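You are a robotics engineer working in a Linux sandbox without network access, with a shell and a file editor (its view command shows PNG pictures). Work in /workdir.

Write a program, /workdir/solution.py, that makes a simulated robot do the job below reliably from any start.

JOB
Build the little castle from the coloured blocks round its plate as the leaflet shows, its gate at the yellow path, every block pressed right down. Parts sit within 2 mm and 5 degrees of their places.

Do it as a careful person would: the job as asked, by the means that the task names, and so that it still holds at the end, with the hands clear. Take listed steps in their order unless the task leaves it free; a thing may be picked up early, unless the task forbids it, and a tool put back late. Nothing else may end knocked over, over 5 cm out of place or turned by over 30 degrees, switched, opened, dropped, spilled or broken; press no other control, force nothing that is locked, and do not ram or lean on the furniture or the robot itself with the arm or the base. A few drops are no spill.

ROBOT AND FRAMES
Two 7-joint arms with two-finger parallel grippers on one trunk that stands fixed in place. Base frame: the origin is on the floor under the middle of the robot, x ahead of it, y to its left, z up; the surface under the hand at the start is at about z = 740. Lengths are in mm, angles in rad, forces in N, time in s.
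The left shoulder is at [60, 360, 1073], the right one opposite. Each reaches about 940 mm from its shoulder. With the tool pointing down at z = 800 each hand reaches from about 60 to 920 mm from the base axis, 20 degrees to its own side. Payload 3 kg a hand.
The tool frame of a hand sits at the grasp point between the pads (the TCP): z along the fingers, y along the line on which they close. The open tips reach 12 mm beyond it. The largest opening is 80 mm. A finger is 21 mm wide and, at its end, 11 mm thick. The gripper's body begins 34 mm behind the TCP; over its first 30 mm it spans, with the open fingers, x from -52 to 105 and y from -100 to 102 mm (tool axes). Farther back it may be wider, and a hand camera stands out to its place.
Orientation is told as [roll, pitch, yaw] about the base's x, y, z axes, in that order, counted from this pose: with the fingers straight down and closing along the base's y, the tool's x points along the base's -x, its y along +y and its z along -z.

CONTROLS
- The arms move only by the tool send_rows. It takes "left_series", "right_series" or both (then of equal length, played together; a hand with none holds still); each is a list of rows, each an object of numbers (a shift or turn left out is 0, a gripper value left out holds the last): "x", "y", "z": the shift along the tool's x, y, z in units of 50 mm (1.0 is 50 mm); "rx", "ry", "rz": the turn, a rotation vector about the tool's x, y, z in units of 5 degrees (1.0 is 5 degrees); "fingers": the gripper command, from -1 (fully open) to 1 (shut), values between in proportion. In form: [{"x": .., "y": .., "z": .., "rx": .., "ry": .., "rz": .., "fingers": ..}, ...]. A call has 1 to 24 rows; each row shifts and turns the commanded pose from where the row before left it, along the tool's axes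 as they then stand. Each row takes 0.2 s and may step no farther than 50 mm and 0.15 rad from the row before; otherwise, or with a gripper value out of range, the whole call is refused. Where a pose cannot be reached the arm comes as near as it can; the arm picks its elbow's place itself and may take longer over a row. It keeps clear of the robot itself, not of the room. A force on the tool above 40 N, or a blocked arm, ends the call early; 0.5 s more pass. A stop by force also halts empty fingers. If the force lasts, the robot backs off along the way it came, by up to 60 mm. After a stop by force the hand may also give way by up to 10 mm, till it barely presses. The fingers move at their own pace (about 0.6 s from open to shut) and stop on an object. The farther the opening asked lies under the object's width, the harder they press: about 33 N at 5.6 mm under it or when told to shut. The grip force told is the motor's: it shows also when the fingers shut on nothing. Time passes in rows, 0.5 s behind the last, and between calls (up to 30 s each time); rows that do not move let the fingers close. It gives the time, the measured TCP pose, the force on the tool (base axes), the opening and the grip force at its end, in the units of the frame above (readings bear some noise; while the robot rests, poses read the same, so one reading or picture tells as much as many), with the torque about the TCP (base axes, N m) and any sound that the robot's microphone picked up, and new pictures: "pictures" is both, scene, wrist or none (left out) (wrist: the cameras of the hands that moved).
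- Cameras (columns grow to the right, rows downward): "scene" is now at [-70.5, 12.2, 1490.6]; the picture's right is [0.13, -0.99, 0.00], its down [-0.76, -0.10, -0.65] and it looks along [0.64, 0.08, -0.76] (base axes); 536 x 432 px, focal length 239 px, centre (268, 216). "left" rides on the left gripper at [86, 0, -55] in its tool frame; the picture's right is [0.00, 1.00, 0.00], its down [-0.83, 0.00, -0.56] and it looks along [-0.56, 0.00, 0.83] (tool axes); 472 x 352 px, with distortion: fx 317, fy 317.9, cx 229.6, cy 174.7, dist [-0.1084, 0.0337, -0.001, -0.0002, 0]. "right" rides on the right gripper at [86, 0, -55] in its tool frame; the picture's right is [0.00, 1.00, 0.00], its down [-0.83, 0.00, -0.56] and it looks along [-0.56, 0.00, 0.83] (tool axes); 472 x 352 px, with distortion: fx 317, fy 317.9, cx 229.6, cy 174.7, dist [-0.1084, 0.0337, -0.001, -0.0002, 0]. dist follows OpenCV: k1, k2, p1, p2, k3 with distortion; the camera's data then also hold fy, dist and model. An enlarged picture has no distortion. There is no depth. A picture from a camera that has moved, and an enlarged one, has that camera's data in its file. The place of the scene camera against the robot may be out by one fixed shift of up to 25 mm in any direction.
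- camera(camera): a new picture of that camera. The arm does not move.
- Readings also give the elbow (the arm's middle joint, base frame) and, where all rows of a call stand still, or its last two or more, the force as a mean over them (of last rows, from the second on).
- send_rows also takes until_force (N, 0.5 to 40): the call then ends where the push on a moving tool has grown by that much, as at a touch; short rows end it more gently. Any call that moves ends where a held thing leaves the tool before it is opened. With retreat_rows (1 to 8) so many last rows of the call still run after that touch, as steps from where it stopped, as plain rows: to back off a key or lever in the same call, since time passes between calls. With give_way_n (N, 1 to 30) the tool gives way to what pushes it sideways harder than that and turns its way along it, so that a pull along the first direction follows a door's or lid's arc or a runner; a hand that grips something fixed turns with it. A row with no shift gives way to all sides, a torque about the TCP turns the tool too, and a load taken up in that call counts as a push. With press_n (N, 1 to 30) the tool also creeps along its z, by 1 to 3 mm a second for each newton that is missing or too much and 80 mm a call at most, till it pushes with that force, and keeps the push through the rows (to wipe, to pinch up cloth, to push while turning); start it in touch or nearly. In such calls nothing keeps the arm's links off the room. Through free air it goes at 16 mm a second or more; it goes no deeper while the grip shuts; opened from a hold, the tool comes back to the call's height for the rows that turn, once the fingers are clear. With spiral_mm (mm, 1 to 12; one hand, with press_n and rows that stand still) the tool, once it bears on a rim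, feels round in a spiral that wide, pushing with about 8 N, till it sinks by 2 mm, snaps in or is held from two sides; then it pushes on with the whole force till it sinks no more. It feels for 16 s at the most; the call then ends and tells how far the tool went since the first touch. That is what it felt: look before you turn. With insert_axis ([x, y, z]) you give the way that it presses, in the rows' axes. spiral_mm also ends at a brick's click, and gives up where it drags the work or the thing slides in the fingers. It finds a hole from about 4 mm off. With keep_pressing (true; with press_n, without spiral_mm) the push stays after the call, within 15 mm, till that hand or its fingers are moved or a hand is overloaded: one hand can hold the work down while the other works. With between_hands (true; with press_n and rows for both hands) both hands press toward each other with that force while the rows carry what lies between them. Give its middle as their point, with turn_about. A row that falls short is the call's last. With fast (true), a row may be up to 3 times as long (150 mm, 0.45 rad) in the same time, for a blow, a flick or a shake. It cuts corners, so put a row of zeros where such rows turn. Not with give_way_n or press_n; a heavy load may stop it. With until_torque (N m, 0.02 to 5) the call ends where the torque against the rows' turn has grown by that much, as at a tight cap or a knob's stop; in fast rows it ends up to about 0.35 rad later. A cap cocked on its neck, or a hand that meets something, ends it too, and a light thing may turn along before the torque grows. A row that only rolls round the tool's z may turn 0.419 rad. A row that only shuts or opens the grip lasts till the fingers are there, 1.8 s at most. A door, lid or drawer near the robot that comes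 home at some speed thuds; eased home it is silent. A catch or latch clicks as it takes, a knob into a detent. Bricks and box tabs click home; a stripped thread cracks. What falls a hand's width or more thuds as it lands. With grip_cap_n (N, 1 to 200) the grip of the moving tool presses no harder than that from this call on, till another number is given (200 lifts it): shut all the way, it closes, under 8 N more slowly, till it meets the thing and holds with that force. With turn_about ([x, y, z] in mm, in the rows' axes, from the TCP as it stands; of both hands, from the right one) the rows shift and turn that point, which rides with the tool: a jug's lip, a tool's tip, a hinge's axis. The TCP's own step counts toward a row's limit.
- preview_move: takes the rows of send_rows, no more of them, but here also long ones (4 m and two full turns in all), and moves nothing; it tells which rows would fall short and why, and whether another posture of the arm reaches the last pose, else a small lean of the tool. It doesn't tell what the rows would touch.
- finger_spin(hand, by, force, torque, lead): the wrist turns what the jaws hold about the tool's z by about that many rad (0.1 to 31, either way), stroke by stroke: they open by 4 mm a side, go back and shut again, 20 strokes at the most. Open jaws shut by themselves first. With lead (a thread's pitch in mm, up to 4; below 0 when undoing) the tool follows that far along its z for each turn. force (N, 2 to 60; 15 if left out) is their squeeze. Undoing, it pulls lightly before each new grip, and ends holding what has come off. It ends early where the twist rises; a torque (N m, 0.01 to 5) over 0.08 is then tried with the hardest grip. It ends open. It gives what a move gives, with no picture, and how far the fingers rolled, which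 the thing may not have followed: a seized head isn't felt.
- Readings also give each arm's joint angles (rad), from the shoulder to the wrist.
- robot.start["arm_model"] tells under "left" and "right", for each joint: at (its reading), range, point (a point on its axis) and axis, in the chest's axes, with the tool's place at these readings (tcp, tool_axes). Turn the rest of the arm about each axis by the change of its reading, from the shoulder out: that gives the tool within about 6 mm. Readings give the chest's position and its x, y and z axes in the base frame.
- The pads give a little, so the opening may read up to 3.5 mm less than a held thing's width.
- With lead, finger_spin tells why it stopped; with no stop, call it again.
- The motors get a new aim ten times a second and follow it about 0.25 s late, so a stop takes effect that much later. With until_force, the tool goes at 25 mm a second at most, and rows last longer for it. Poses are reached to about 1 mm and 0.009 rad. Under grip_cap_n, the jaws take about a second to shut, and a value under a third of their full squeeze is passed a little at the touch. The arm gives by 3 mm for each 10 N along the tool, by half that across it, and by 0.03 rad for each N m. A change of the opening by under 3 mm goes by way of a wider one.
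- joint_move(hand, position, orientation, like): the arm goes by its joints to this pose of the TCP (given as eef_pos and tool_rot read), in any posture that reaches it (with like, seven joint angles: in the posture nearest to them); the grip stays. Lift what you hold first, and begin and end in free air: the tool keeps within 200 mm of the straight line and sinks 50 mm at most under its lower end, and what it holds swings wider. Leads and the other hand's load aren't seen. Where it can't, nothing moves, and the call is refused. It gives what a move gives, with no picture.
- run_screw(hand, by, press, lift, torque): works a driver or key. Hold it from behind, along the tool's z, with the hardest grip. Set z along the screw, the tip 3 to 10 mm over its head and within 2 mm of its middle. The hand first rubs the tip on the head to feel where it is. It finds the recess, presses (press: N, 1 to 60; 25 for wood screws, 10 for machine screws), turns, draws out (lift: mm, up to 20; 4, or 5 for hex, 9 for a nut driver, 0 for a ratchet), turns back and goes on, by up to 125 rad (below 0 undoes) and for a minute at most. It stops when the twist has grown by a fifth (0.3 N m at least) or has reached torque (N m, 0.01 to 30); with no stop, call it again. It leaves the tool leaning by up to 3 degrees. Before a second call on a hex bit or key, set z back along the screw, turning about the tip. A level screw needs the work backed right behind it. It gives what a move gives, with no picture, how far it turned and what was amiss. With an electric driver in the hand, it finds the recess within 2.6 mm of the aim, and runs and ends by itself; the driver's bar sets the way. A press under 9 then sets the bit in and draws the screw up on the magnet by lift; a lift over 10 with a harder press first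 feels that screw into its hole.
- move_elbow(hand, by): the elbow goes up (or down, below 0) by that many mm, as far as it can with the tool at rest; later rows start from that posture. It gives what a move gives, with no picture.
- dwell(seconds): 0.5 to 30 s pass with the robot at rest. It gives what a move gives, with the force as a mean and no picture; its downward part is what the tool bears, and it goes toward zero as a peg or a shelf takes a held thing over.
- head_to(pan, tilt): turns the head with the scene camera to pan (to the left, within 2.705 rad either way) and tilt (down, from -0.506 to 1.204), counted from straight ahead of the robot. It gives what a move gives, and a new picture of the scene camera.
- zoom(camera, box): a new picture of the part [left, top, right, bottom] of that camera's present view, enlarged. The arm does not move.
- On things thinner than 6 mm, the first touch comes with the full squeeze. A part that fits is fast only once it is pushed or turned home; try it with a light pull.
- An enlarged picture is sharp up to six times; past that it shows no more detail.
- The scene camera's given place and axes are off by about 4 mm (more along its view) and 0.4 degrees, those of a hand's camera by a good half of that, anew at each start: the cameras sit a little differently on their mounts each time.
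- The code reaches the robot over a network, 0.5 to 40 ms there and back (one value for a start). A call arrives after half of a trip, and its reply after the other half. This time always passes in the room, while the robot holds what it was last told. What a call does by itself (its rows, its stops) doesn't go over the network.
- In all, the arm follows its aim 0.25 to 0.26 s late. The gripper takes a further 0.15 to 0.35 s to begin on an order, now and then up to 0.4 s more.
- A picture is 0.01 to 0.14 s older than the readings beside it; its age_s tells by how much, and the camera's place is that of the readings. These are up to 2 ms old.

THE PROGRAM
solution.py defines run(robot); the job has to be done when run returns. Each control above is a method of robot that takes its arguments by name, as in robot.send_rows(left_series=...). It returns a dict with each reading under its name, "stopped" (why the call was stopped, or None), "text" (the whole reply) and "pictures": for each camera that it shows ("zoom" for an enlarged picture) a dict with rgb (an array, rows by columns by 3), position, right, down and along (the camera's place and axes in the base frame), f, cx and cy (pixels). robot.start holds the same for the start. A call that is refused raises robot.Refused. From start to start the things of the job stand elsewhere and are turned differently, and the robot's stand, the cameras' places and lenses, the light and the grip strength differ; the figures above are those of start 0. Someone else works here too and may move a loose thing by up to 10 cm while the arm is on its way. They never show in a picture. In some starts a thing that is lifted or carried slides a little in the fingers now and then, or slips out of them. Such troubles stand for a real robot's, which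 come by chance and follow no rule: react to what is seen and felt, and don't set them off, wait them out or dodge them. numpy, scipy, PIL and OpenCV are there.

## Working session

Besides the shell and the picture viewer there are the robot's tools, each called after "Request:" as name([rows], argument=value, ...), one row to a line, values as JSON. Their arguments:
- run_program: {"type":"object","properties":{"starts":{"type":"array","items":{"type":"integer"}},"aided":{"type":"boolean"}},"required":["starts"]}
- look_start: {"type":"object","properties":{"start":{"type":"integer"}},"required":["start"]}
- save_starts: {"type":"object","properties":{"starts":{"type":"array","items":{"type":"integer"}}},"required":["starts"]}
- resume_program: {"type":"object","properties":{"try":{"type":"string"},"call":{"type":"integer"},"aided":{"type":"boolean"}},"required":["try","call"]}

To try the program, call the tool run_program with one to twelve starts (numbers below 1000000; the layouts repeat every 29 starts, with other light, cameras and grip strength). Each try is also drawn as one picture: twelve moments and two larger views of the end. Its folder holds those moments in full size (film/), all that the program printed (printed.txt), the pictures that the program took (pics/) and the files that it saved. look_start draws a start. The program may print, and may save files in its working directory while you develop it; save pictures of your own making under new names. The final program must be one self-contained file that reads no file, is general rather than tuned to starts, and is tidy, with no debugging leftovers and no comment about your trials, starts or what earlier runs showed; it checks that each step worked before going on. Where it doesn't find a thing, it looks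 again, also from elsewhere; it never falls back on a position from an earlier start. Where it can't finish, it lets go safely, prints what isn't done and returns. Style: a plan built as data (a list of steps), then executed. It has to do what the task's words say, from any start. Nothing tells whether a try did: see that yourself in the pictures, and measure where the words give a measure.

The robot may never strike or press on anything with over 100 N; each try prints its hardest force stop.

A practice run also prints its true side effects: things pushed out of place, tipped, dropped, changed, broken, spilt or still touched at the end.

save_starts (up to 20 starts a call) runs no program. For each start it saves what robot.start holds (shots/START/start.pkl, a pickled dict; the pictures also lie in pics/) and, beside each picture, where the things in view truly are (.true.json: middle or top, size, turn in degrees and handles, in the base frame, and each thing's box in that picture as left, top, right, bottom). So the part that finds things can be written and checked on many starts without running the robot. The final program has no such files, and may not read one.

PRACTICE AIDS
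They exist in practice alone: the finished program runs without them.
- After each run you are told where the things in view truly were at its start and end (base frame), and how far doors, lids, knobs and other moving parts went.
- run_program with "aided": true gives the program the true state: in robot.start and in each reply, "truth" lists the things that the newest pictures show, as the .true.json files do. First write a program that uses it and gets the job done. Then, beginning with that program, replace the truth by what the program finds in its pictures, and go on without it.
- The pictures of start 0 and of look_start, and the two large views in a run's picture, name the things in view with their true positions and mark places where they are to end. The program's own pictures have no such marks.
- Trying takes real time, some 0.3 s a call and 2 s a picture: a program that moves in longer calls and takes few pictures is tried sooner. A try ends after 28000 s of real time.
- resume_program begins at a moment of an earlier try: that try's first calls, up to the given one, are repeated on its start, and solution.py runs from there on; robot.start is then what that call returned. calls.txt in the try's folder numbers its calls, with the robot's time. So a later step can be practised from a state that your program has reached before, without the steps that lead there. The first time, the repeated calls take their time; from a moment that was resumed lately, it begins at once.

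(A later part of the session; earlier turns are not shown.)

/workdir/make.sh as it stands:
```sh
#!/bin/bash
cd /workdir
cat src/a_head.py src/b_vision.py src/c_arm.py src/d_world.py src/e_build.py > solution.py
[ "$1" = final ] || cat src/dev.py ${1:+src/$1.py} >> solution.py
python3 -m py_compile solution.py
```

```bash
cd /workdir; cat src/dev.py src/dropper.py; cat tmp/show.sh tmp/ed.py
```

```text
# ======== DEV HARNESS ========
import pickle, time, traceback, sys
np.set_printoptions(precision=2, suppress=True, linewidth=200)
LOG = []
import builtins
TXT = []
def print(*a, **k):
    line = " ".join(map(str, a)); TXT.append(line)
    if line.startswith(("DONE", "Traceback", "The", "SUMMARY")): builtins.print(line)

class Recorder:
    def __init__(self, robot):
        self._r = robot; self.start = robot.start; self.Refused = robot.Refused; self.n = 0; self.seen = []; self.truth = robot.start.get("truth"); self.last = robot.start
        LOG.append(("start", {}, robot.start))
    def __getattr__(self, name):
        f = getattr(self._r, name)
        def call(**kw):
            self.n += 1
            try:
                r = f(**kw)
            except self.Refused as e:
                print("   #%d %s REFUSED %s" % (self.n, name, e)); LOG.append((name, kw, str(e))); raise
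            LOG.append((name, kw, r))
            if r.get("truth"): self.truth = r["truth"]; self.seen += [t for t in r["truth"] if t not in self.seen]
            if name == "joint_move": print("   #%d joint_move %s -> %s %s" % (self.n, kw["hand"], r[kw["hand"] + "_joint angles"], r["stopped"]))
            if name == "preview_move" and "fall short" in r["text"]: print("   #%d preview: %s" % (self.n, r["text"][:400]))
            if name == "send_rows":
                self.last = r
                h = "left" if "left_series" in kw else "right"
                odd = r["stopped"] or "out of reach" in r["text"] or "sound" in r["text"].lower() or "heard" in r["text"].lower()
                opts = {k: v for k, v in kw.items() if not k.endswith("_series")}
                if odd or opts or VERBOSE:
                    print("   #%d t=%.1f %s %d rows %s -> %s %s F=%s gap %.1f elbow z %.0f | %s" % (self.n, r["t"], h, len(kw[h + "_series"]), opts or "", np.array(r[h + "_eef_pos"]), np.round(r[h + "_tool_rot"], 3).tolist(), np.array(r[h + "_force"]), r[h + "_finger_gap"], r[h + "_elbow"][2], (r["stopped"] or "").replace("the force on the tool changed by as much as was asked; the commanded pose now lies on the row's line, as far along as the tool got", "touch")))
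                    extra = [l for l in r["text"].split("\n") if not l.startswith(("t:", "left_", "right_", "chest", "head"))]
                    extra = [l for l in extra if "joints allow" not in l and l != r["stopped"]]
                    if odd and extra: print("      text:", " / ".join(extra)[:400])
            return r
        return call
VERBOSE = False
REC = None

def bs(b):
    return "%s%d c=%s yaw %.1f%s" % (COLOURS[b.colour], b.studs, b.centre().round(1), np.degrees(heading(b.pose)), "" if b.pose[2, 2] > 0.999 else " tilt %.0f z=%s" % (np.degrees(np.arccos(b.pose[2, 2])), b.pose[:3, 2]))

def vs_truth(b):
    t = REC.truth
    if not t: return ""
    things = t["things"] if isinstance(t, dict) else t
    things = [x for x in things if "centre" in x]
    if not things: return ""
    x = min(things, key=lambda x: np.linalg.norm(np.array(x["centre"]) - b.centre()))
    per = 90 if b.studs == 1 else 180
    return " | truth %s d=%s dyaw %.1f tilt %s" % (x["name"][:5], (b.centre() - x["centre"]).round(1), (np.degrees(heading(b.pose)) - x.get("yaw", 0) + per / 2) % per - per / 2, x.get("tilt"))

def hook(owner, name, after=None, before=None):
    g = globals()
    f = g[name] if owner is None else getattr(owner, name)
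    def w(*a, **k):
        t0 = time.process_time()
        if before: before(*a, **k)
        try:
            r = f(*a, **k)
        except Mishap as e:
            print("  !! #%d %s: %s" % (REC.n, name, e))
            if name == "confirm": print("      why:", np.round(_old["m"], 3))
            raise
        if after: after(r, time.process_time() - t0, *a, **k)
        return r
    if owner is None: g[name] = w
    else: setattr(owner, name, w)

def _cal(r, dt, albums, plate):
    print("calibrate %.1fs views %s plate %s yaw %.2f (rough %s %.1f)" % (dt, [len(a) for a in albums], r[0][:3, 3], np.degrees(heading(r[0])), plate[:3, 3], np.degrees(heading(plate))))
    for m in r[1]:
        d = inverse(NOMINAL_MOUNT) @ m; print("   mount", d[:3, 3], np.degrees(turn_vector(d[:3, :3])))
hook(None, "calibrate", _cal)
def _sur(r, dt, site):
    print("#%d survey %.1fs: %d loose, leaflet %s yaw %.1f" % (REC.n, dt, len(site.loose), site.leaflet[:3, 3], np.degrees(heading(site.leaflet))))
    for b in site.loose:
        if not site.built or not b.standing(): print("     ", bs(b))
def _sur2(r, dt, site):
    _sur(r, dt, site)
    for t in REC.seen:
        if "stud" in t["name"] and not any(np.linalg.norm(b.centre() - t["centre"]) < 4 and b.pose[2, 2] > 0.99 for b in site.loose + site.built): print("      TRUE ODD", t)
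hook(Site, "survey", _sur2, lambda site: REC.seen.clear())
_old = {}
hook(None, "match", lambda r, *a: _old.update(m=r))
hook(None, "unexplained", lambda r, *a: _old.update(u=r))
hook(Site, "confirm", lambda r, dt, site, b, p: print("  #%d confirm %s moved %s%s" % (REC.n, bs(b), (b.centre() - _old["c"]).round(1), " fill %.2f spill %.2f" % _old["m"][1:3] + vs_truth(b))), lambda site, b, p: _old.update(c=b.centre()))
def ms(m):
    return "%s %s grasp %s lean %.0f/%.0f open %.0f -> %s" % (m.arm.name, bs(m.block), m.grasp[:3, 3], np.degrees(lean_of(m.block.pose @ m.grasp)), np.degrees(lean_of(m.goal @ m.grasp)), m.opening, bs(m.block.at(m.goal)))
hook(None, "seating_move", lambda m, dt, *a: print(" #%d move %.1fs FINAL %s" % (REC.n, dt, m and ms(m))))
hook(None, "relay", lambda m, dt, site, b, *a: print(" #%d RELAY%s %.1fs %s" % (REC.n, " blocker" if a else "", dt, ms(m) if m else "None " + bs(b))))
hook(None, "blockers", lambda r, dt, site, b: print(" #%d blockers %.1fs %s" % (REC.n, dt, [bs(b) for b in r[:4]])))
hook(None, "way_out", lambda r, dt, site, b: print(" #%d DRAG %.1fs %s %s" % (REC.n, dt, bs(b), r and (r[0], r[1].name, round(lean_of(r[2]), 2)))))
hook(Arm, "escape", None, lambda arm: print(" #%d ESCAPE %s %s" % (REC.n, arm.name, arm.joints)))
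def _ml(r, dt, arm):
    d = arm.load.pose @ inverse(_old["l"])
    print("  #%d load %s shift %s pitch %.1f%s" % (REC.n, r, d[:3, 3], np.degrees(turn_vector(d[:3, :3])[1]), vs_truth(arm.load.at(arm.tool @ arm.load.pose))))
hook(None, "measure_load", _ml, lambda arm: _old.update(l=arm.load.pose))
hook(None, "fill", None, lambda site, slot: print("== #%d t=%.0f" % (REC.n, REC.last["t"]), slot))
_feels = []
hook(Arm, "feel", lambda r, dt, arm, *a: _feels.append(arm.tool[2, 3]))
hook(None, "tamp", lambda r, dt, site: print("  #%d tamp %s" % (REC.n, np.round(np.array(_feels) - site.built[-1].pose[2, 3] - HEIGHT - FINGER_REACH, 1))), lambda site: _feels.clear())
for _n in ("pick", "press_on", "put_down"): hook(None, _n)
hook(Site, "doubtful", lambda r, dt, *a: r and print("   doubtful:", [bs(b) for b in r]))
hook(None, "spot_stray", lambda r, dt, g, c, *a: print("   #%d spot %s %.1fs %s" % (REC.n, COLOURS[c], dt, r)))
hook(None, "fit_stray", lambda r, dt, c, sizes, pt, pics, *a: print("   #%d stray %.1fs %d views %s" % (REC.n, dt, len(pics), r and bs(r) + vs_truth(r))))
def _lg(arm, *a):
    if arm.load is not None: print("  #%d release %s" % (REC.n, bs(arm.load.at(arm.tool @ arm.load.pose))))
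hook(None, "let_go", None, _lg)

_run = run
def run(robot):
    global REC
    REC = Recorder(robot)
    t0 = time.time()
    try:
        _run(REC)
    except Exception:
        print(traceback.format_exc())
    print("SUMMARY mishaps %d, not done %d" % (sum(l.startswith("Step") for l in TXT), sum(l.startswith("Not") for l in TXT)))
    print("DONE calls %d sim %.0f s real %.0f s cpu %.0f s" % (REC.n, REC.last["t"], time.time() - t0, time.process_time()))
    if type(robot).__name__ != "Offline":
        open("dev.txt", "w").write("\n".join(TXT) + "\n")
        def strip(r):
            return r if isinstance(r, str) else {**r, "pictures": {k: {a: b for a, b in v.items() if a != "rgb"} for k, v in (r.get("pictures") or {}).items()}}
        pickle.dump([(n, kw, strip(r)) for n, kw, r in LOG], open("log.pkl", "wb"))

_press_on = press_on
_drops = {"n": 0, "done": set()}
def press_on(site, arm, seat):
    rng = _drops.setdefault("rng", np.random.default_rng(int(abs(REC.start["left_eef_pos"][0] * 1000 + REC.start["right_eef_pos"][1] * 77))))
    k = len(site.built)
    if k not in _drops["done"] and rng.random() < DROP_P:
        _drops["done"].add(k)
        tool = seat.pose @ inverse(arm.load.pose)
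        top = max([b.pose[2, 3] + HEIGHT for b in site.built] + [800])
        for _ in range(20):
            at = transform(site.plate, (rng.uniform(-60, 130), rng.uniform(-190, 190), 0))
            goal = frame((at[0], at[1], top + 60 + rng.uniform(0, 30)), tool[:3, :3])
            if arm.reaches(goal): break
        site.travel(arm, goal)
        way = (tool[:3, 3] - goal[:3, 3]) * (1, 1, 0)
        print("  #%d DROP %s%d at %s (plate %s)" % (REC.n, COLOURS[seat.colour], seat.studs, goal[:3, 3], transform(inverse(site.plate), goal[:3, 3])))
        arm.send([frame(way / np.linalg.norm(way) * d) @ goal for d in (15, 35, 55, 70)], OPEN)
        arm.load = None
        raise Mishap("dropped")
    _drops["done"].add(k)
    return _press_on(site, arm, seat)
DROP_P = 0.4

_free_up = free_up
def free_up(site, block):
    if not block.standing() and not _drops.get("dragged"):
        _drops["dragged"] = True
        way = way_out(site, block)
        if way:
            drag(site, *way)
            return True
    return _free_up(site, block)
#!/bin/bash
# show.sh run [from-pattern] : condensed log
grep -v "^   #[0-9]* t=.*rows {'until\|joint_move\|mount\|^      [a-z]*[0-9] c=.*yaw [-0-9.]*$\|load True shift\|^  !!" /workdir/runs/$1/dev.txt | sed "s/'name': //; s/-stud castle block//; s/'size': \[[^]]*\], //; s/the commanded pose is now the measured one//" | cut -c1-${2:-210}
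A,B,C,D,E=['/workdir/src/%s.py'%n for n in('a_head','b_vision','c_arm','d_world','e_build')]
DEV='/workdir/src/dev.py'
def sub(path, old, new, count=1):
    s=open(path).read()
    assert s.count(old)>=1, (path, old)
    if count==1: assert s.count(old)==1, (path, old, s.count(old))
    open(path,'w').write(s.replace(old,new))
def cut(path, start, end, new):
    s=open(path).read()
    a=s.index(start); b=s.index(end,a) if end else len(s)
    open(path,'w').write(s[:a]+new+s[b:])
```

```bash
cd /workdir; ./make.sh; ls runs | tr '\n' ' '; df -h /workdir | tail -1
```

```text
002_start1 003_start0 004_start0 005_start0 006_start0 007_start0 008_start0 009_start0 010_start0 011_start0 012_start11 013_start0 014_start0 014_start11 014_start15 014_start19 014_start3 014_start4 015_start0 015_start11 016_start0 016_start1 016_start10 016_start11 016_start12 016_start15 016_start17 016_start18 016_start2 016_start3 016_start5 016_start8 017_start2 018_start0 019_start29 019_start32 019_start37 019_start39 019_start40 019_start47 020_start58 020_start61 020_start66 020_start68 020_start69 020_start76 /dev/vda        252G  1.6G   80G   2% /
```

Request:
run_program(starts=[88,91,93,94,96,97,99,100,101,102,103,106], aided=true)

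```text
start 88: the program ran to its end; ended at 1147 s after 557 calls; force stops 0; side effects: none; picture: runs/021_start88/film.png
truly, at the start (base frame, mm): three-stud castle block middle [695.0, 253.0, 769.0], turned -25.0 degrees; three-stud castle block middle [605.0, -381.0, 769.0], turned -28.0 degrees; three-stud castle block middle [534.0, -247.0, 769.0], turned -85.0 degrees; three-stud castle block middle [539.0, 345.0, 769.0], turned -4.0 degrees; two-stud castle block middle [380.0, -258.0, 769.0], turned -77.0 degrees; two-stud castle block middle [645.0, 149.0, 769.0], turned -78.0 degrees; one-stud castle block middle [377.0, 187.0, 769.0], turned -79.0 degrees; one-stud castle block middle [699.0, -94.0, 769.0], turned -29.0 degrees; two-stud castle block middle [556.0, 276.0, 769.0], turned -97.0 degrees; two-stud castle block middle [431.0, -399.0, 769.0], turned -8.0 degrees; four-stud castle block middle [732.0, -217.0, 769.0], turned -69.0 degrees; two-stud castle block middle [487.0, 220.0, 769.0], turned -72.0 degrees; two-stud castle block middle [652.0, 2.0, 769.0], turned -56.0 degrees; one-stud castle block middle [609.0, -128.0, 769.0], turned -94.0 degrees; one-stud castle block middle [374.0, 347.0, 769.0], turned 20.0 degrees; two-stud castle block middle [703.0, 395.0, 769.0], turned -96.0 degrees
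truly, at the end (base frame, mm): three-stud castle block middle [517.0, -125.0, 778.0], turned 0.0 degrees; three-stud castle block middle [451.0, -92.0, 778.0], turned -90.0 degrees; three-stud castle block middle [450.0, 73.0, 778.0], turned 90.0 degrees; two-stud castle block middle [467.0, -125.0, 818.0], turned 0.0 degrees; two-stud castle block middle [451.0, -10.0, 898.0], turned -90.0 degrees; one-stud castle block middle [549.0, 106.0, 818.0], turned 0.0 degrees; one-stud castle block middle [550.0, -125.0, 818.0], turned -90.0 degrees; two-stud castle block middle [450.0, 56.0, 818.0], turned -90.0 degrees; two-stud castle block middle [451.0, -76.0, 818.0], turned 90.0 degrees; four-stud castle block middle [451.0, -10.0, 858.0], turned -90.0 degrees; two-stud castle block middle [450.0, 89.0, 858.0], turned -90.0 degrees; two-stud castle block middle [451.0, -109.0, 858.0], turned -90.0 degrees; one-stud castle block middle [451.0, -125.0, 898.0], turned -180.0 degrees; one-stud castle block middle [450.0, 106.0, 898.0], turned 0.0 degrees; two-stud castle block middle [467.0, 106.0, 818.0], turned -180.0 degrees; one-stud castle block middle [450.0, 106.0, 938.0], turned -90.0 degrees
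SUMMARY mishaps 1, not done 0
DONE calls 557 sim 1147 s real 1370 s cpu 180 s

start 91: the program ran to its end; ended at 1120 s after 559 calls; force stops 0; side effects: none; picture: runs/021_start91/film.png
truly, at the start (base frame, mm): three-stud castle block middle [750.0, 212.0, 769.0], turned -105.0 degrees; three-stud castle block middle [703.0, -488.0, 769.0], turned -80.0 degrees; three-stud castle block middle [602.0, -302.0, 769.0], turned -97.0 degrees; three-stud castle block middle [552.0, 350.0, 769.0], turned 9.0 degrees; two-stud castle block middle [526.0, -279.0, 769.0], turned -88.0 degrees; two-stud castle block middle [829.0, 51.0, 769.0], turned -89.0 degrees; one-stud castle block middle [579.0, 123.0, 769.0], turned -94.0 degrees; one-stud castle block middle [729.0, -44.0, 769.0], turned -29.0 degrees; two-stud castle block middle [657.0, 147.0, 769.0], turned -98.0 degrees; two-stud castle block middle [620.0, -418.0, 769.0], turned -4.0 degrees; four-stud castle block middle [790.0, -247.0, 769.0], turned -88.0 degrees; two-stud castle block middle [726.0, 76.0, 769.0], turned -78.0 degrees; two-stud castle block middle [784.0, -120.0, 769.0], turned -78.0 degrees; one-stud castle block middle [691.0, -270.0, 769.0], turned -62.0 degrees; one-stud castle block middle [529.0, 227.0, 769.0], turned -108.0 degrees; two-stud castle block middle [708.0, 356.0, 769.0], turned -124.0 degrees
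truly, at the end (base frame, mm): three-stud castle block middle [616.0, -175.0, 778.0], turned 0.0 degrees; three-stud castle block middle [551.0, -142.0, 778.0], turned -90.0 degrees; three-stud castle block middle [551.0, 23.0, 778.0], turned -90.0 degrees; two-stud castle block middle [567.0, -175.0, 818.0], turned 180.0 degrees; two-stud castle block middle [551.0, -60.0, 898.0], turned 90.0 degrees; one-stud castle block middle [649.0, -175.0, 818.0], turned 0.0 degrees; two-stud castle block middle [551.0, 6.0, 818.0], turned -90.0 degrees; two-stud castle block middle [551.0, -126.0, 818.0], turned 90.0 degrees; four-stud castle block middle [551.0, -60.0, 858.0], turned -90.0 degrees; two-stud castle block middle [551.0, 39.0, 858.0], turned -90.0 degrees; two-stud castle block middle [551.0, -159.0, 858.0], turned -90.0 degrees; one-stud castle block middle [551.0, -175.0, 898.0], turned -90.0 degrees; one-stud castle block middle [551.0, 56.0, 898.0], turned -90.0 degrees; two-stud castle block middle [567.0, 56.0, 818.0], turned -180.0 degrees; one-stud castle block middle [551.0, 56.0, 938.0], turned -90.0 degrees
SUMMARY mishaps 1, not done 0
DONE calls 559 sim 1119 s real 1384 s cpu 153 s

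start 93: the program ran to its end; ended at 1186 s after 571 calls; force stops 0; side effects: none; picture: runs/021_start93/film.png
truly, at the start (base frame, mm): three-stud castle block middle [717.0, 242.0, 769.0], turned -95.0 degrees; three-stud castle block middle [715.0, -434.0, 769.0], turned 65.0 degrees; three-stud castle block middle [519.0, -235.0, 769.0], turned -103.0 degrees; three-stud castle block middle [474.0, 410.0, 769.0], turned -21.0 degrees; two-stud castle block middle [375.0, -211.0, 769.0], turned -80.0 degrees; two-stud castle block middle [667.0, 139.0, 769.0], turned -145.0 degrees; one-stud castle block middle [409.0, 190.0, 769.0], turned -70.0 degrees; one-stud castle block middle [680.0, -132.0, 769.0], turned 70.0 degrees; two-stud castle block middle [562.0, 235.0, 769.0], turned -98.0 degrees; two-stud castle block middle [607.0, -382.0, 769.0], turned -59.0 degrees; four-stud castle block middle [677.0, -250.0, 769.0], turned -67.0 degrees; two-stud castle block middle [496.0, 199.0, 769.0], turned -87.0 degrees; two-stud castle block middle [634.0, 47.0, 769.0], turned -101.0 degrees; one-stud castle block middle [591.0, -192.0, 769.0], turned -105.0 degrees; one-stud castle block middle [416.0, 295.0, 769.0], turned -123.0 degrees; two-stud castle block middle [596.0, 345.0, 769.0], turned -107.0 degrees
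truly, at the end (base frame, mm): three-stud castle block middle [517.0, -125.0, 778.0], turned -180.0 degrees; three-stud castle block middle [451.0, -92.0, 778.0], turned -90.0 degrees; three-stud castle block middle [450.0, 73.0, 778.0], turned -90.0 degrees; two-stud castle block middle [467.0, -125.0, 818.0], turned 0.0 degrees; two-stud castle block middle [451.0, -10.0, 898.0], turned -90.0 degrees; one-stud castle block middle [549.0, 106.0, 818.0], turned 0.0 degrees; one-stud castle block middle [550.0, -125.0, 818.0], turned 0.0 degrees; two-stud castle block middle [450.0, 56.0, 818.0], turned -90.0 degrees; two-stud castle block middle [451.0, -76.0, 818.0], turned -90.0 degrees; four-stud castle block middle [451.0, -10.0, 858.0], turned -90.0 degrees; two-stud castle block middle [450.0, 89.0, 858.0], turned -90.0 degrees; two-stud castle block middle [451.0, -109.0, 858.0], turned -90.0 degrees; one-stud castle block middle [451.0, -125.0, 898.0], turned -180.0 degrees; one-stud castle block middle [450.0, 106.0, 898.0], turned -90.0 degrees; two-stud castle block middle [467.0, 106.0, 818.0], turned -180.0 degrees; one-stud castle block middle [450.0, 106.0, 938.0], turned -90.0 degrees
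SUMMARY mishaps 1, not done 0
DONE calls 571 sim 1185 s real 1522 s cpu 210 s

start 94: the program ran to its end; ended at 1071 s after 538 calls; force stops 0; side effects: none; picture: runs/021_start94/film.png
truly, at the start (base frame, mm): three-stud castle block middle [672.0, 96.0, 769.0], turned -92.0 degrees; three-stud castle block middle [683.0, -525.0, 769.0], turned 98.0 degrees; three-stud castle block middle [510.0, -382.0, 769.0], turned -95.0 degrees; three-stud castle block middle [551.0, 242.0, 769.0], turned -22.0 degrees; two-stud castle block middle [431.0, -372.0, 769.0], turned -53.0 degrees; two-stud castle block middle [623.0, -65.0, 769.0], turned -91.0 degrees; one-stud castle block middle [428.0, 47.0, 769.0], turned -80.0 degrees; one-stud castle block middle [621.0, -134.0, 769.0], turned 4.0 degrees; two-stud castle block middle [595.0, 34.0, 769.0], turned -80.0 degrees; two-stud castle block middle [443.0, -493.0, 769.0], turned 0.0 degrees; four-stud castle block middle [681.0, -335.0, 769.0], turned -70.0 degrees; two-stud castle block middle [529.0, 80.0, 769.0], turned -81.0 degrees; two-stud castle block middle [689.0, -132.0, 769.0], turned -68.0 degrees; one-stud castle block middle [602.0, -267.0, 769.0], turned -99.0 degrees; one-stud castle block middle [423.0, 120.0, 769.0], turned 85.0 degrees; two-stud castle block middle [668.0, 213.0, 769.0], turned -98.0 degrees
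truly, at the end (base frame, mm): three-stud castle block middle [517.0, -44.0, 778.0], turned -180.0 degrees; three-stud castle block middle [517.0, -275.0, 778.0], turned -180.0 degrees; three-stud castle block middle [451.0, -242.0, 778.0], turned -90.0 degrees; three-stud castle block middle [451.0, -77.0, 778.0], turned -90.0 degrees; two-stud castle block middle [467.0, -275.0, 818.0], turned -180.0 degrees; two-stud castle block middle [451.0, -160.0, 898.0], turned -90.0 degrees; one-stud castle block middle [550.0, -44.0, 818.0], turned 0.0 degrees; one-stud castle block middle [550.0, -275.0, 818.0], turned -90.0 degrees; two-stud castle block middle [451.0, -94.0, 818.0], turned -90.0 degrees; two-stud castle block middle [451.0, -226.0, 818.0], turned 90.0 degrees; four-stud castle block middle [451.0, -160.0, 858.0], turned -90.0 degrees; two-stud castle block middle [451.0, -61.0, 858.0], turned -90.0 degrees; two-stud castle block middle [451.0, -259.0, 858.0], turned -90.0 degrees; one-stud castle block middle [451.0, -275.0, 898.0], turned -180.0 degrees; one-stud castle block middle [451.0, -44.0, 898.0], turned 90.0 degrees; two-stud castle block middle [467.0, -44.0, 818.0], turned -180.0 degrees
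SUMMARY mishaps 0, not done 0
DONE calls 538 sim 1071 s real 1347 s cpu 157 s

start 96: the program ran to its end; ended at 1398 s after 743 calls; force stops 0; side effects: none; picture: runs/021_start96/film.png
truly, at the start (base frame, mm): three-stud castle block middle [710.0, 162.0, 769.0], turned -52.0 degrees; three-stud castle block middle [553.0, -588.0, 769.0], turned -62.0 degrees; three-stud castle block middle [581.0, -336.0, 769.0], turned -79.0 degrees; three-stud castle block middle [510.0, 309.0, 769.0], turned -33.0 degrees; two-stud castle block middle [436.0, -307.0, 769.0], turned -88.0 degrees; two-stud castle block middle [794.0, -64.0, 769.0], turned -99.0 degrees; one-stud castle block middle [494.0, 69.0, 769.0], turned -55.0 degrees; one-stud castle block middle [811.0, -202.0, 769.0], turned -158.0 degrees; two-stud castle block middle [713.0, 49.0, 769.0], turned -116.0 degrees; two-stud castle block middle [565.0, -446.0, 769.0], turned -50.0 degrees; four-stud castle block middle [728.0, -302.0, 769.0], turned -94.0 degrees; two-stud castle block middle [573.0, 95.0, 769.0], turned -77.0 degrees; two-stud castle block middle [733.0, -181.0, 769.0], turned -106.0 degrees; one-stud castle block middle [520.0, -304.0, 769.0], turned -91.0 degrees; one-stud castle block middle [437.0, 142.0, 769.0], turned 135.0 degrees; two-stud castle block middle [824.0, 249.0, 769.0], turned -77.0 degrees
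truly, at the end (base frame, mm): three-stud castle block middle [566.0, 6.0, 778.0], turned 0.0 degrees; three-stud castle block middle [567.0, -225.0, 778.0], turned 0.0 degrees; three-stud castle block middle [501.0, -192.0, 778.0], turned -90.0 degrees; three-stud castle block middle [501.0, -27.0, 778.0], turned -90.0 degrees; two-stud castle block middle [517.0, -225.0, 818.0], turned -180.0 degrees; two-stud castle block middle [794.0, -64.0, 769.0], turned -99.0 degrees; one-stud castle block middle [599.0, 6.0, 818.0], turned 0.0 degrees; one-stud castle block middle [600.0, -225.0, 818.0], turned -180.0 degrees; two-stud castle block middle [501.0, -44.0, 818.0], turned -90.0 degrees; two-stud castle block middle [501.0, -176.0, 818.0], turned -90.0 degrees; four-stud castle block middle [501.0, -110.0, 858.0], turned -90.0 degrees; two-stud castle block middle [501.0, -11.0, 858.0], turned -90.0 degrees; two-stud castle block middle [545.0, -650.0, 769.0], turned -179.0 degrees; one-stud castle block middle [665.0, -531.0, 769.0], turned -150.0 degrees; one-stud castle block middle [437.0, 142.0, 769.0], turned 135.0 degrees; two-stud castle block middle [517.0, 6.0, 818.0], turned 0.0 degrees
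SUMMARY mishaps 10, not done 5
DONE calls 743 sim 1397 s real 1526 s cpu 218 s

start 97: the program ran to its end; ended at 1116 s after 560 calls; force stops 0; side effects: none; picture: runs/021_start97/film.png
truly, at the start (base frame, mm): three-stud castle block middle [704.0, 37.0, 769.0], turned -84.0 degrees; three-stud castle block middle [697.0, -568.0, 769.0], turned 99.0 degrees; three-stud castle block middle [629.0, -322.0, 769.0], turned -89.0 degrees; three-stud castle block middle [579.0, 294.0, 769.0], turned 8.0 degrees; two-stud castle block middle [495.0, -277.0, 769.0], turned -27.0 degrees; two-stud castle block middle [806.0, 82.0, 769.0], turned 179.0 degrees; one-stud castle block middle [562.0, 74.0, 769.0], turned -46.0 degrees; one-stud castle block middle [822.0, -275.0, 769.0], turned 85.0 degrees; two-stud castle block middle [679.0, 186.0, 769.0], turned -95.0 degrees; two-stud castle block middle [531.0, -405.0, 769.0], turned 8.0 degrees; four-stud castle block middle [760.0, -246.0, 769.0], turned -80.0 degrees; two-stud castle block middle [603.0, 150.0, 769.0], turned -84.0 degrees; two-stud castle block middle [794.0, -86.0, 769.0], turned -112.0 degrees; one-stud castle block middle [691.0, -287.0, 769.0], turned -98.0 degrees; one-stud castle block middle [499.0, 222.0, 769.0], turned 20.0 degrees; two-stud castle block middle [724.0, 318.0, 769.0], turned -73.0 degrees
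truly, at the end (base frame, mm): three-stud castle block middle [617.0, -225.0, 778.0], turned -180.0 degrees; three-stud castle block middle [551.0, -192.0, 778.0], turned -90.0 degrees; three-stud castle block middle [551.0, -27.0, 778.0], turned -90.0 degrees; two-stud castle block middle [567.0, -225.0, 818.0], turned -180.0 degrees; two-stud castle block middle [551.0, -110.0, 898.0], turned 90.0 degrees; one-stud castle block middle [650.0, -225.0, 818.0], turned 90.0 degrees; two-stud castle block middle [551.0, -44.0, 818.0], turned -90.0 degrees; two-stud castle block middle [551.0, -176.0, 818.0], turned 90.0 degrees; four-stud castle block middle [551.0, -110.0, 858.0], turned 90.0 degrees; two-stud castle block middle [551.0, -11.0, 858.0], turned -90.0 degrees; two-stud castle block middle [551.0, -209.0, 858.0], turned -90.0 degrees; one-stud castle block middle [551.0, -225.0, 898.0], turned -90.0 degrees; one-stud castle block middle [551.0, 6.0, 898.0], turned 0.0 degrees; two-stud castle block middle [567.0, 6.0, 818.0], turned 0.0 degrees; one-stud castle block middle [551.0, 6.0, 938.0], turned -90.0 degrees
SUMMARY mishaps 1, not done 0
DONE calls 560 sim 1114 s real 1362 s cpu 140 s

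start 99: the program ran to its end; ended at 1030 s after 517 calls; force stops 0; side effects: none; picture: runs/021_start99/film.png
truly, at the start (base frame, mm): three-stud castle block middle [728.0, 214.0, 769.0], turned -85.0 degrees; three-stud castle block middle [779.0, -473.0, 769.0], turned -116.0 degrees; three-stud castle block middle [623.0, -268.0, 769.0], turned -104.0 degrees; three-stud castle block middle [623.0, 357.0, 769.0], turned 13.0 degrees; two-stud castle block middle [519.0, -328.0, 769.0], turned -39.0 degrees; two-stud castle block middle [699.0, 88.0, 769.0], turned -89.0 degrees; one-stud castle block middle [516.0, 207.0, 769.0], turned -66.0 degrees; one-stud castle block middle [773.0, -101.0, 769.0], turned -70.0 degrees; two-stud castle block middle [753.0, 93.0, 769.0], turned -100.0 degrees; two-stud castle block middle [569.0, -431.0, 769.0], turned -23.0 degrees; four-stud castle block middle [836.0, -264.0, 769.0], turned -70.0 degrees; two-stud castle block middle [585.0, 217.0, 769.0], turned -80.0 degrees; two-stud castle block middle [708.0, -57.0, 769.0], turned -71.0 degrees; one-stud castle block middle [690.0, -274.0, 769.0], turned -95.0 degrees; one-stud castle block middle [659.0, 287.0, 769.0], turned 5.0 degrees; two-stud castle block middle [859.0, 231.0, 769.0], turned 20.0 degrees
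truly, at the end (base frame, mm): three-stud castle block middle [617.0, -175.0, 778.0], turned -180.0 degrees; three-stud castle block middle [551.0, -142.0, 778.0], turned -90.0 degrees; three-stud castle block middle [550.0, 23.0, 778.0], turned 90.0 degrees; two-stud castle block middle [567.0, -175.0, 818.0], turned 0.0 degrees; two-stud castle block middle [567.0, 56.0, 818.0], turned 0.0 degrees; one-stud castle block middle [650.0, -175.0, 818.0], turned -90.0 degrees; two-stud castle block middle [551.0, 6.0, 818.0], turned 90.0 degrees; two-stud castle block middle [551.0, -126.0, 818.0], turned 90.0 degrees; four-stud castle block middle [551.0, -60.0, 858.0], turned -90.0 degrees; two-stud castle block middle [550.0, 39.0, 858.0], turned -90.0 degrees; two-stud castle block middle [551.0, -159.0, 858.0], turned -90.0 degrees; one-stud castle block middle [551.0, -175.0, 898.0], turned -90.0 degrees; one-stud castle block middle [550.0, 56.0, 898.0], turned 0.0 degrees; two-stud castle block middle [551.0, -60.0, 898.0], turned -90.0 degrees; one-stud castle block middle [550.0, 56.0, 938.0], turned -90.0 degrees
SUMMARY mishaps 0, not done 0
DONE calls 517 sim 1029 s real 1287 s cpu 120 s

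start 100: the program ran to its end; ended at 950 s after 484 calls; force stops 0; side effects: none; picture: runs/021_start100/film.png
truly, at the start (base frame, mm): three-stud castle block middle [725.0, 129.0, 769.0], turned -98.0 degrees; three-stud castle block middle [658.0, -490.0, 769.0], turned -170.0 degrees; three-stud castle block middle [521.0, -322.0, 769.0], turned -96.0 degrees; three-stud castle block middle [561.0, 308.0, 769.0], turned 5.0 degrees; two-stud castle block middle [371.0, -343.0, 769.0], turned -76.0 degrees; two-stud castle block middle [649.0, 82.0, 769.0], turned -142.0 degrees; one-stud castle block middle [415.0, 116.0, 769.0], turned -69.0 degrees; one-stud castle block middle [624.0, -152.0, 769.0], turned 35.0 degrees; two-stud castle block middle [617.0, 174.0, 769.0], turned -115.0 degrees; two-stud castle block middle [484.0, -473.0, 769.0], turned -27.0 degrees; four-stud castle block middle [718.0, -322.0, 769.0], turned -52.0 degrees; two-stud castle block middle [493.0, 157.0, 769.0], turned -71.0 degrees; two-stud castle block middle [623.0, -48.0, 769.0], turned -76.0 degrees; one-stud castle block middle [712.0, -215.0, 769.0], turned -121.0 degrees; one-stud castle block middle [374.0, 225.0, 769.0], turned 103.0 degrees; two-stud castle block middle [701.0, 275.0, 769.0], turned -119.0 degrees
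truly, at the end (base frame, mm): three-stud castle block middle [517.0, -225.0, 778.0], turned -180.0 degrees; three-stud castle block middle [451.0, -192.0, 778.0], turned -90.0 degrees; three-stud castle block middle [451.0, -27.0, 778.0], turned -90.0 degrees; two-stud castle block middle [467.0, -225.0, 818.0], turned -180.0 degrees; two-stud castle block middle [451.0, -110.0, 898.0], turned -90.0 degrees; one-stud castle block middle [550.0, -225.0, 818.0], turned 0.0 degrees; two-stud castle block middle [451.0, -44.0, 818.0], turned -90.0 degrees; two-stud castle block middle [451.0, -176.0, 818.0], turned 90.0 degrees; four-stud castle block middle [451.0, -110.0, 858.0], turned -90.0 degrees; two-stud castle block middle [451.0, -11.0, 858.0], turned -90.0 degrees; two-stud castle block middle [451.0, -209.0, 858.0], turned -90.0 degrees; one-stud castle block middle [451.0, -225.0, 898.0], turned -90.0 degrees; one-stud castle block middle [451.0, 6.0, 898.0], turned 90.0 degrees; two-stud castle block middle [467.0, 6.0, 818.0], turned -180.0 degrees; one-stud castle block middle [451.0, 6.0, 938.0], turned -90.0 degrees
SUMMARY mishaps 0, not done 0
DONE calls 484 sim 950 s real 1236 s cpu 110 s

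start 101: the program ran to its end; ended at 1140 s after 575 calls; force stops 0; side effects: none; picture: runs/021_start101/film.png
truly, at the start (base frame, mm): three-stud castle block middle [739.0, 121.0, 769.0], turned -127.0 degrees; three-stud castle block middle [659.0, -521.0, 769.0], turned -12.0 degrees; three-stud castle block middle [549.0, -366.0, 769.0], turned 85.0 degrees; three-stud castle block middle [590.0, 302.0, 769.0], turned -7.0 degrees; two-stud castle block middle [488.0, -306.0, 769.0], turned -81.0 degrees; two-stud castle block middle [794.0, -45.0, 769.0], turned -101.0 degrees; one-stud castle block middle [453.0, 103.0, 769.0], turned -85.0 degrees; one-stud castle block middle [813.0, -143.0, 769.0], turned -95.0 degrees; two-stud castle block middle [627.0, 76.0, 769.0], turned -127.0 degrees; two-stud castle block middle [459.0, -501.0, 769.0], turned -35.0 degrees; four-stud castle block middle [758.0, -316.0, 769.0], turned -98.0 degrees; two-stud castle block middle [594.0, 176.0, 769.0], turned -90.0 degrees; two-stud castle block middle [705.0, -79.0, 769.0], turned -67.0 degrees; one-stud castle block middle [661.0, -236.0, 769.0], turned -52.0 degrees; one-stud castle block middle [431.0, 172.0, 769.0], turned -80.0 degrees; two-stud castle block middle [689.0, 323.0, 769.0], turned -100.0 degrees
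truly, at the end (base frame, mm): three-stud castle block middle [566.0, 6.0, 778.0], turned -180.0 degrees; three-stud castle block middle [567.0, -225.0, 778.0], turned 0.0 degrees; three-stud castle block middle [501.0, -192.0, 778.0], turned 90.0 degrees; three-stud castle block middle [501.0, -27.0, 778.0], turned -90.0 degrees; two-stud castle block middle [517.0, -225.0, 818.0], turned -180.0 degrees; two-stud castle block middle [501.0, -110.0, 898.0], turned -90.0 degrees; one-stud castle block middle [599.0, 6.0, 818.0], turned 0.0 degrees; one-stud castle block middle [600.0, -225.0, 818.0], turned -90.0 degrees; two-stud castle block middle [501.0, -44.0, 818.0], turned -90.0 degrees; two-stud castle block middle [501.0, -176.0, 818.0], turned -90.0 degrees; four-stud castle block middle [501.0, -110.0, 858.0], turned -90.0 degrees; two-stud castle block middle [501.0, -11.0, 858.0], turned -90.0 degrees; two-stud castle block middle [501.0, -209.0, 858.0], turned -90.0 degrees; one-stud castle block middle [501.0, -225.0, 898.0], turned -180.0 degrees; one-stud castle block middle [500.0, 6.0, 898.0], turned -90.0 degrees; two-stud castle block middle [517.0, 6.0, 818.0], turned -180.0 degrees
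SUMMARY mishaps 2, not done 0
DONE calls 575 sim 1139 s real 1376 s cpu 167 s

start 102: the program ran to its end; ended at 1310 s after 625 calls; force stops 0; side effects: none; picture: runs/021_start102/film.png
truly, at the start (base frame, mm): three-stud castle block middle [751.0, 263.0, 769.0], turned -82.0 degrees; three-stud castle block middle [606.0, -506.0, 769.0], turned -151.0 degrees; three-stud castle block middle [631.0, -244.0, 769.0], turned -88.0 degrees; three-stud castle block middle [639.0, 414.0, 769.0], turned -5.0 degrees; two-stud castle block middle [533.0, -235.0, 769.0], turned 121.0 degrees; two-stud castle block middle [780.0, 68.0, 769.0], turned -98.0 degrees; one-stud castle block middle [480.0, 189.0, 769.0], turned 140.0 degrees; one-stud castle block middle [775.0, -150.0, 769.0], turned 5.0 degrees; two-stud castle block middle [653.0, 196.0, 769.0], turned -78.0 degrees; two-stud castle block middle [581.0, -356.0, 769.0], turned -27.0 degrees; four-stud castle block middle [756.0, -285.0, 769.0], turned -82.0 degrees; two-stud castle block middle [575.0, 234.0, 769.0], turned -69.0 degrees; two-stud castle block middle [712.0, -95.0, 769.0], turned -74.0 degrees; one-stud castle block middle [686.0, -203.0, 769.0], turned -79.0 degrees; one-stud castle block middle [558.0, 344.0, 769.0], turned -7.0 degrees; two-stud castle block middle [745.0, 366.0, 769.0], turned 9.0 degrees
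truly, at the end (base frame, mm): three-stud castle block middle [617.0, -125.0, 778.0], turned -180.0 degrees; three-stud castle block middle [551.0, -92.0, 778.0], turned 90.0 degrees; three-stud castle block middle [550.0, 73.0, 778.0], turned -90.0 degrees; two-stud castle block middle [567.0, -125.0, 818.0], turned -180.0 degrees; two-stud castle block middle [551.0, -10.0, 898.0], turned -90.0 degrees; one-stud castle block middle [650.0, -125.0, 818.0], turned 0.0 degrees; two-stud castle block middle [550.0, 56.0, 818.0], turned -90.0 degrees; two-stud castle block middle [551.0, -76.0, 818.0], turned -90.0 degrees; four-stud castle block middle [551.0, -10.0, 858.0], turned -90.0 degrees; two-stud castle block middle [550.0, 89.0, 858.0], turned -90.0 degrees; two-stud castle block middle [551.0, -109.0, 858.0], turned -90.0 degrees; one-stud castle block middle [551.0, -125.0, 898.0], turned -90.0 degrees; one-stud castle block middle [550.0, 106.0, 898.0], turned 0.0 degrees; two-stud castle block middle [567.0, 106.0, 818.0], turned 0.0 degrees; one-stud castle block middle [550.0, 106.0, 938.0], turned -90.0 degrees
SUMMARY mishaps 3, not done 0
DONE calls 625 sim 1309 s real 1570 s cpu 220 s

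start 103: the program ran to its end; ended at 1008 s after 522 calls; force stops 0; side effects: none; picture: runs/021_start103/film.png
truly, at the start (base frame, mm): three-stud castle block middle [724.0, 196.0, 769.0], turned -109.0 degrees; three-stud castle block middle [714.0, -472.0, 769.0], turned 109.0 degrees; three-stud castle block middle [572.0, -296.0, 769.0], turned -94.0 degrees; three-stud castle block middle [614.0, 358.0, 769.0], turned 20.0 degrees; two-stud castle block middle [496.0, -311.0, 769.0], turned -88.0 degrees; two-stud castle block middle [769.0, 18.0, 769.0], turned -105.0 degrees; one-stud castle block middle [441.0, 161.0, 769.0], turned -95.0 degrees; one-stud castle block middle [762.0, -130.0, 769.0], turned -18.0 degrees; two-stud castle block middle [625.0, 171.0, 769.0], turned -99.0 degrees; two-stud castle block middle [519.0, -411.0, 769.0], turned -32.0 degrees; four-stud castle block middle [759.0, -283.0, 769.0], turned -100.0 degrees; two-stud castle block middle [562.0, 219.0, 769.0], turned -99.0 degrees; two-stud castle block middle [665.0, -32.0, 769.0], turned -73.0 degrees; one-stud castle block middle [662.0, -249.0, 769.0], turned -88.0 degrees; one-stud castle block middle [485.0, 305.0, 769.0], turned 53.0 degrees; two-stud castle block middle [801.0, 181.0, 769.0], turned -117.0 degrees
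truly, at the end (base frame, mm): three-stud castle block middle [566.0, -175.0, 778.0], turned 180.0 degrees; three-stud castle block middle [501.0, -142.0, 778.0], turned -90.0 degrees; three-stud castle block middle [501.0, 23.0, 778.0], turned 90.0 degrees; two-stud castle block middle [517.0, -175.0, 818.0], turned 0.0 degrees; two-stud castle block middle [517.0, 56.0, 818.0], turned -180.0 degrees; one-stud castle block middle [600.0, -175.0, 818.0], turned 0.0 degrees; two-stud castle block middle [501.0, 6.0, 818.0], turned -90.0 degrees; two-stud castle block middle [501.0, -126.0, 818.0], turned -90.0 degrees; four-stud castle block middle [501.0, -60.0, 858.0], turned -90.0 degrees; two-stud castle block middle [501.0, 39.0, 858.0], turned -90.0 degrees; two-stud castle block middle [501.0, -159.0, 858.0], turned -90.0 degrees; one-stud castle block middle [501.0, -175.0, 898.0], turned 90.0 degrees; one-stud castle block middle [501.0, 56.0, 898.0], turned 90.0 degrees; two-stud castle block middle [501.0, -60.0, 898.0], turned 90.0 degrees; one-stud castle block middle [501.0, 56.0, 938.0], turned -90.0 degrees
SUMMARY mishaps 0, not done 0
DONE calls 522 sim 1007 s real 1239 s cpu 114 s

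start 106: the program ran to its end; ended at 286 s after 111 calls; force stops 0; side effects: none; picture: runs/021_start106/film.png
truly, at the start (base frame, mm): three-stud castle block middle [787.0, 129.0, 769.0], turned -137.0 degrees; three-stud castle block middle [724.0, -487.0, 769.0], turned -75.0 degrees; three-stud castle block middle [615.0, -318.0, 769.0], turned -103.0 degrees; three-stud castle block middle [556.0, 313.0, 769.0], turned 23.0 degrees; two-stud castle block middle [519.0, -337.0, 769.0], turned 137.0 degrees; two-stud castle block middle [813.0, -53.0, 769.0], turned -99.0 degrees; one-stud castle block middle [596.0, 76.0, 769.0], turned -76.0 degrees; one-stud castle block middle [750.0, -168.0, 769.0], turned -83.0 degrees; two-stud castle block middle [692.0, 98.0, 769.0], turned -99.0 degrees; two-stud castle block middle [593.0, -464.0, 769.0], turned -29.0 degrees; four-stud castle block middle [769.0, -300.0, 769.0], turned -96.0 degrees; two-stud castle block middle [602.0, 172.0, 769.0], turned -108.0 degrees; two-stud castle block middle [754.0, -94.0, 769.0], turned -101.0 degrees; one-stud castle block middle [697.0, -302.0, 769.0], turned -67.0 degrees; one-stud castle block middle [662.0, 169.0, 769.0], turned -87.0 degrees; two-stud castle block middle [777.0, 257.0, 769.0], turned -84.0 degrees
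truly, at the end (base frame, mm): three-stud castle block middle [787.0, 129.0, 769.0], turned -137.0 degrees; three-stud castle block middle [724.0, -487.0, 769.0], turned -75.0 degrees; three-stud castle block middle [615.0, -318.0, 769.0], turned -103.0 degrees; three-stud castle block middle [556.0, 313.0, 769.0], turned 23.0 degrees; two-stud castle block middle [519.0, -337.0, 769.0], turned 137.0 degrees; two-stud castle block middle [813.0, -53.0, 769.0], turned -99.0 degrees; one-stud castle block middle [596.0, 76.0, 769.0], turned -76.0 degrees; one-stud castle block middle [750.0, -168.0, 769.0], turned -83.0 degrees; two-stud castle block middle [692.0, 98.0, 769.0], turned -99.0 degrees; two-stud castle block middle [593.0, -464.0, 769.0], turned -29.0 degrees; four-stud castle block middle [769.0, -300.0, 769.0], turned -96.0 degrees; two-stud castle block middle [602.0, 172.0, 769.0], turned -108.0 degrees; two-stud castle block middle [754.0, -94.0, 769.0], turned -101.0 degrees; one-stud castle block middle [697.0, -302.0, 769.0], turned -67.0 degrees; one-stud castle block middle [662.0, 169.0, 769.0], turned -87.0 degrees; two-stud castle block middle [777.0, 257.0, 769.0], turned -84.0 degrees
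SUMMARY mishaps 10, not done 17
DONE calls 111 sim 286 s real 406 s cpu 65 s
```

```bash
cd /workdir; tmp/show.sh 021_start106 260 | head -80
```

```text
== #0 t=0 Slot(step=2, colour=4, studs=3, column=0, row=1, course=0, runs='back')
Step 2, blue 3-stud block: the plate's outline is not clear in the hands' pictures.
Step 2, blue 3-stud block: the plate's outline is not clear in the hands' pictures.
Step 2, blue 3-stud block: the plate's outline is not clear in the hands' pictures.
Step 2, blue 3-stud block: the plate's outline is not clear in the hands' pictures.
Step 2, blue 3-stud block: the plate's outline is not clear in the hands' pictures.
Step 2, blue 3-stud block: the plate's outline is not clear in the hands' pictures.
Step 2, blue 3-stud block: the plate's outline is not clear in the hands' pictures.
Step 2, blue 3-stud block: the plate's outline is not clear in the hands' pictures.
Step 2, blue 3-stud block: the plate's outline is not clear in the hands' pictures.
Step 2, blue 3-stud block: the plate's outline is not clear in the hands' pictures.
Not done: step 2, blue 3-stud block.
Not done: step 2, blue 3-stud block.
Not done: step 3, red 3-stud block.
Not done: step 3, red 3-stud block.
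Not done: step 4, green 1-stud block.
Not done: step 4, green 1-stud block.
Not done: step 4, yellow 2-stud block.
Not done: step 4, yellow 2-stud block.
Not done: step 5, green 2-stud block.
Not done: step 5, green 2-stud block.
Not done: step 6, red 4-stud block.
Not done: step 7, blue 2-stud block.
Not done: step 7, blue 2-stud block.
Not done: step 8, yellow 1-stud block.
Not done: step 8, yellow 2-stud block.
Not done: step 8, yellow 1-stud block.
Not done: step 9, red 1-stud block.
SUMMARY mishaps 10, not done 17
DONE calls 111 sim 286 s real 406 s cpu 65 s
```

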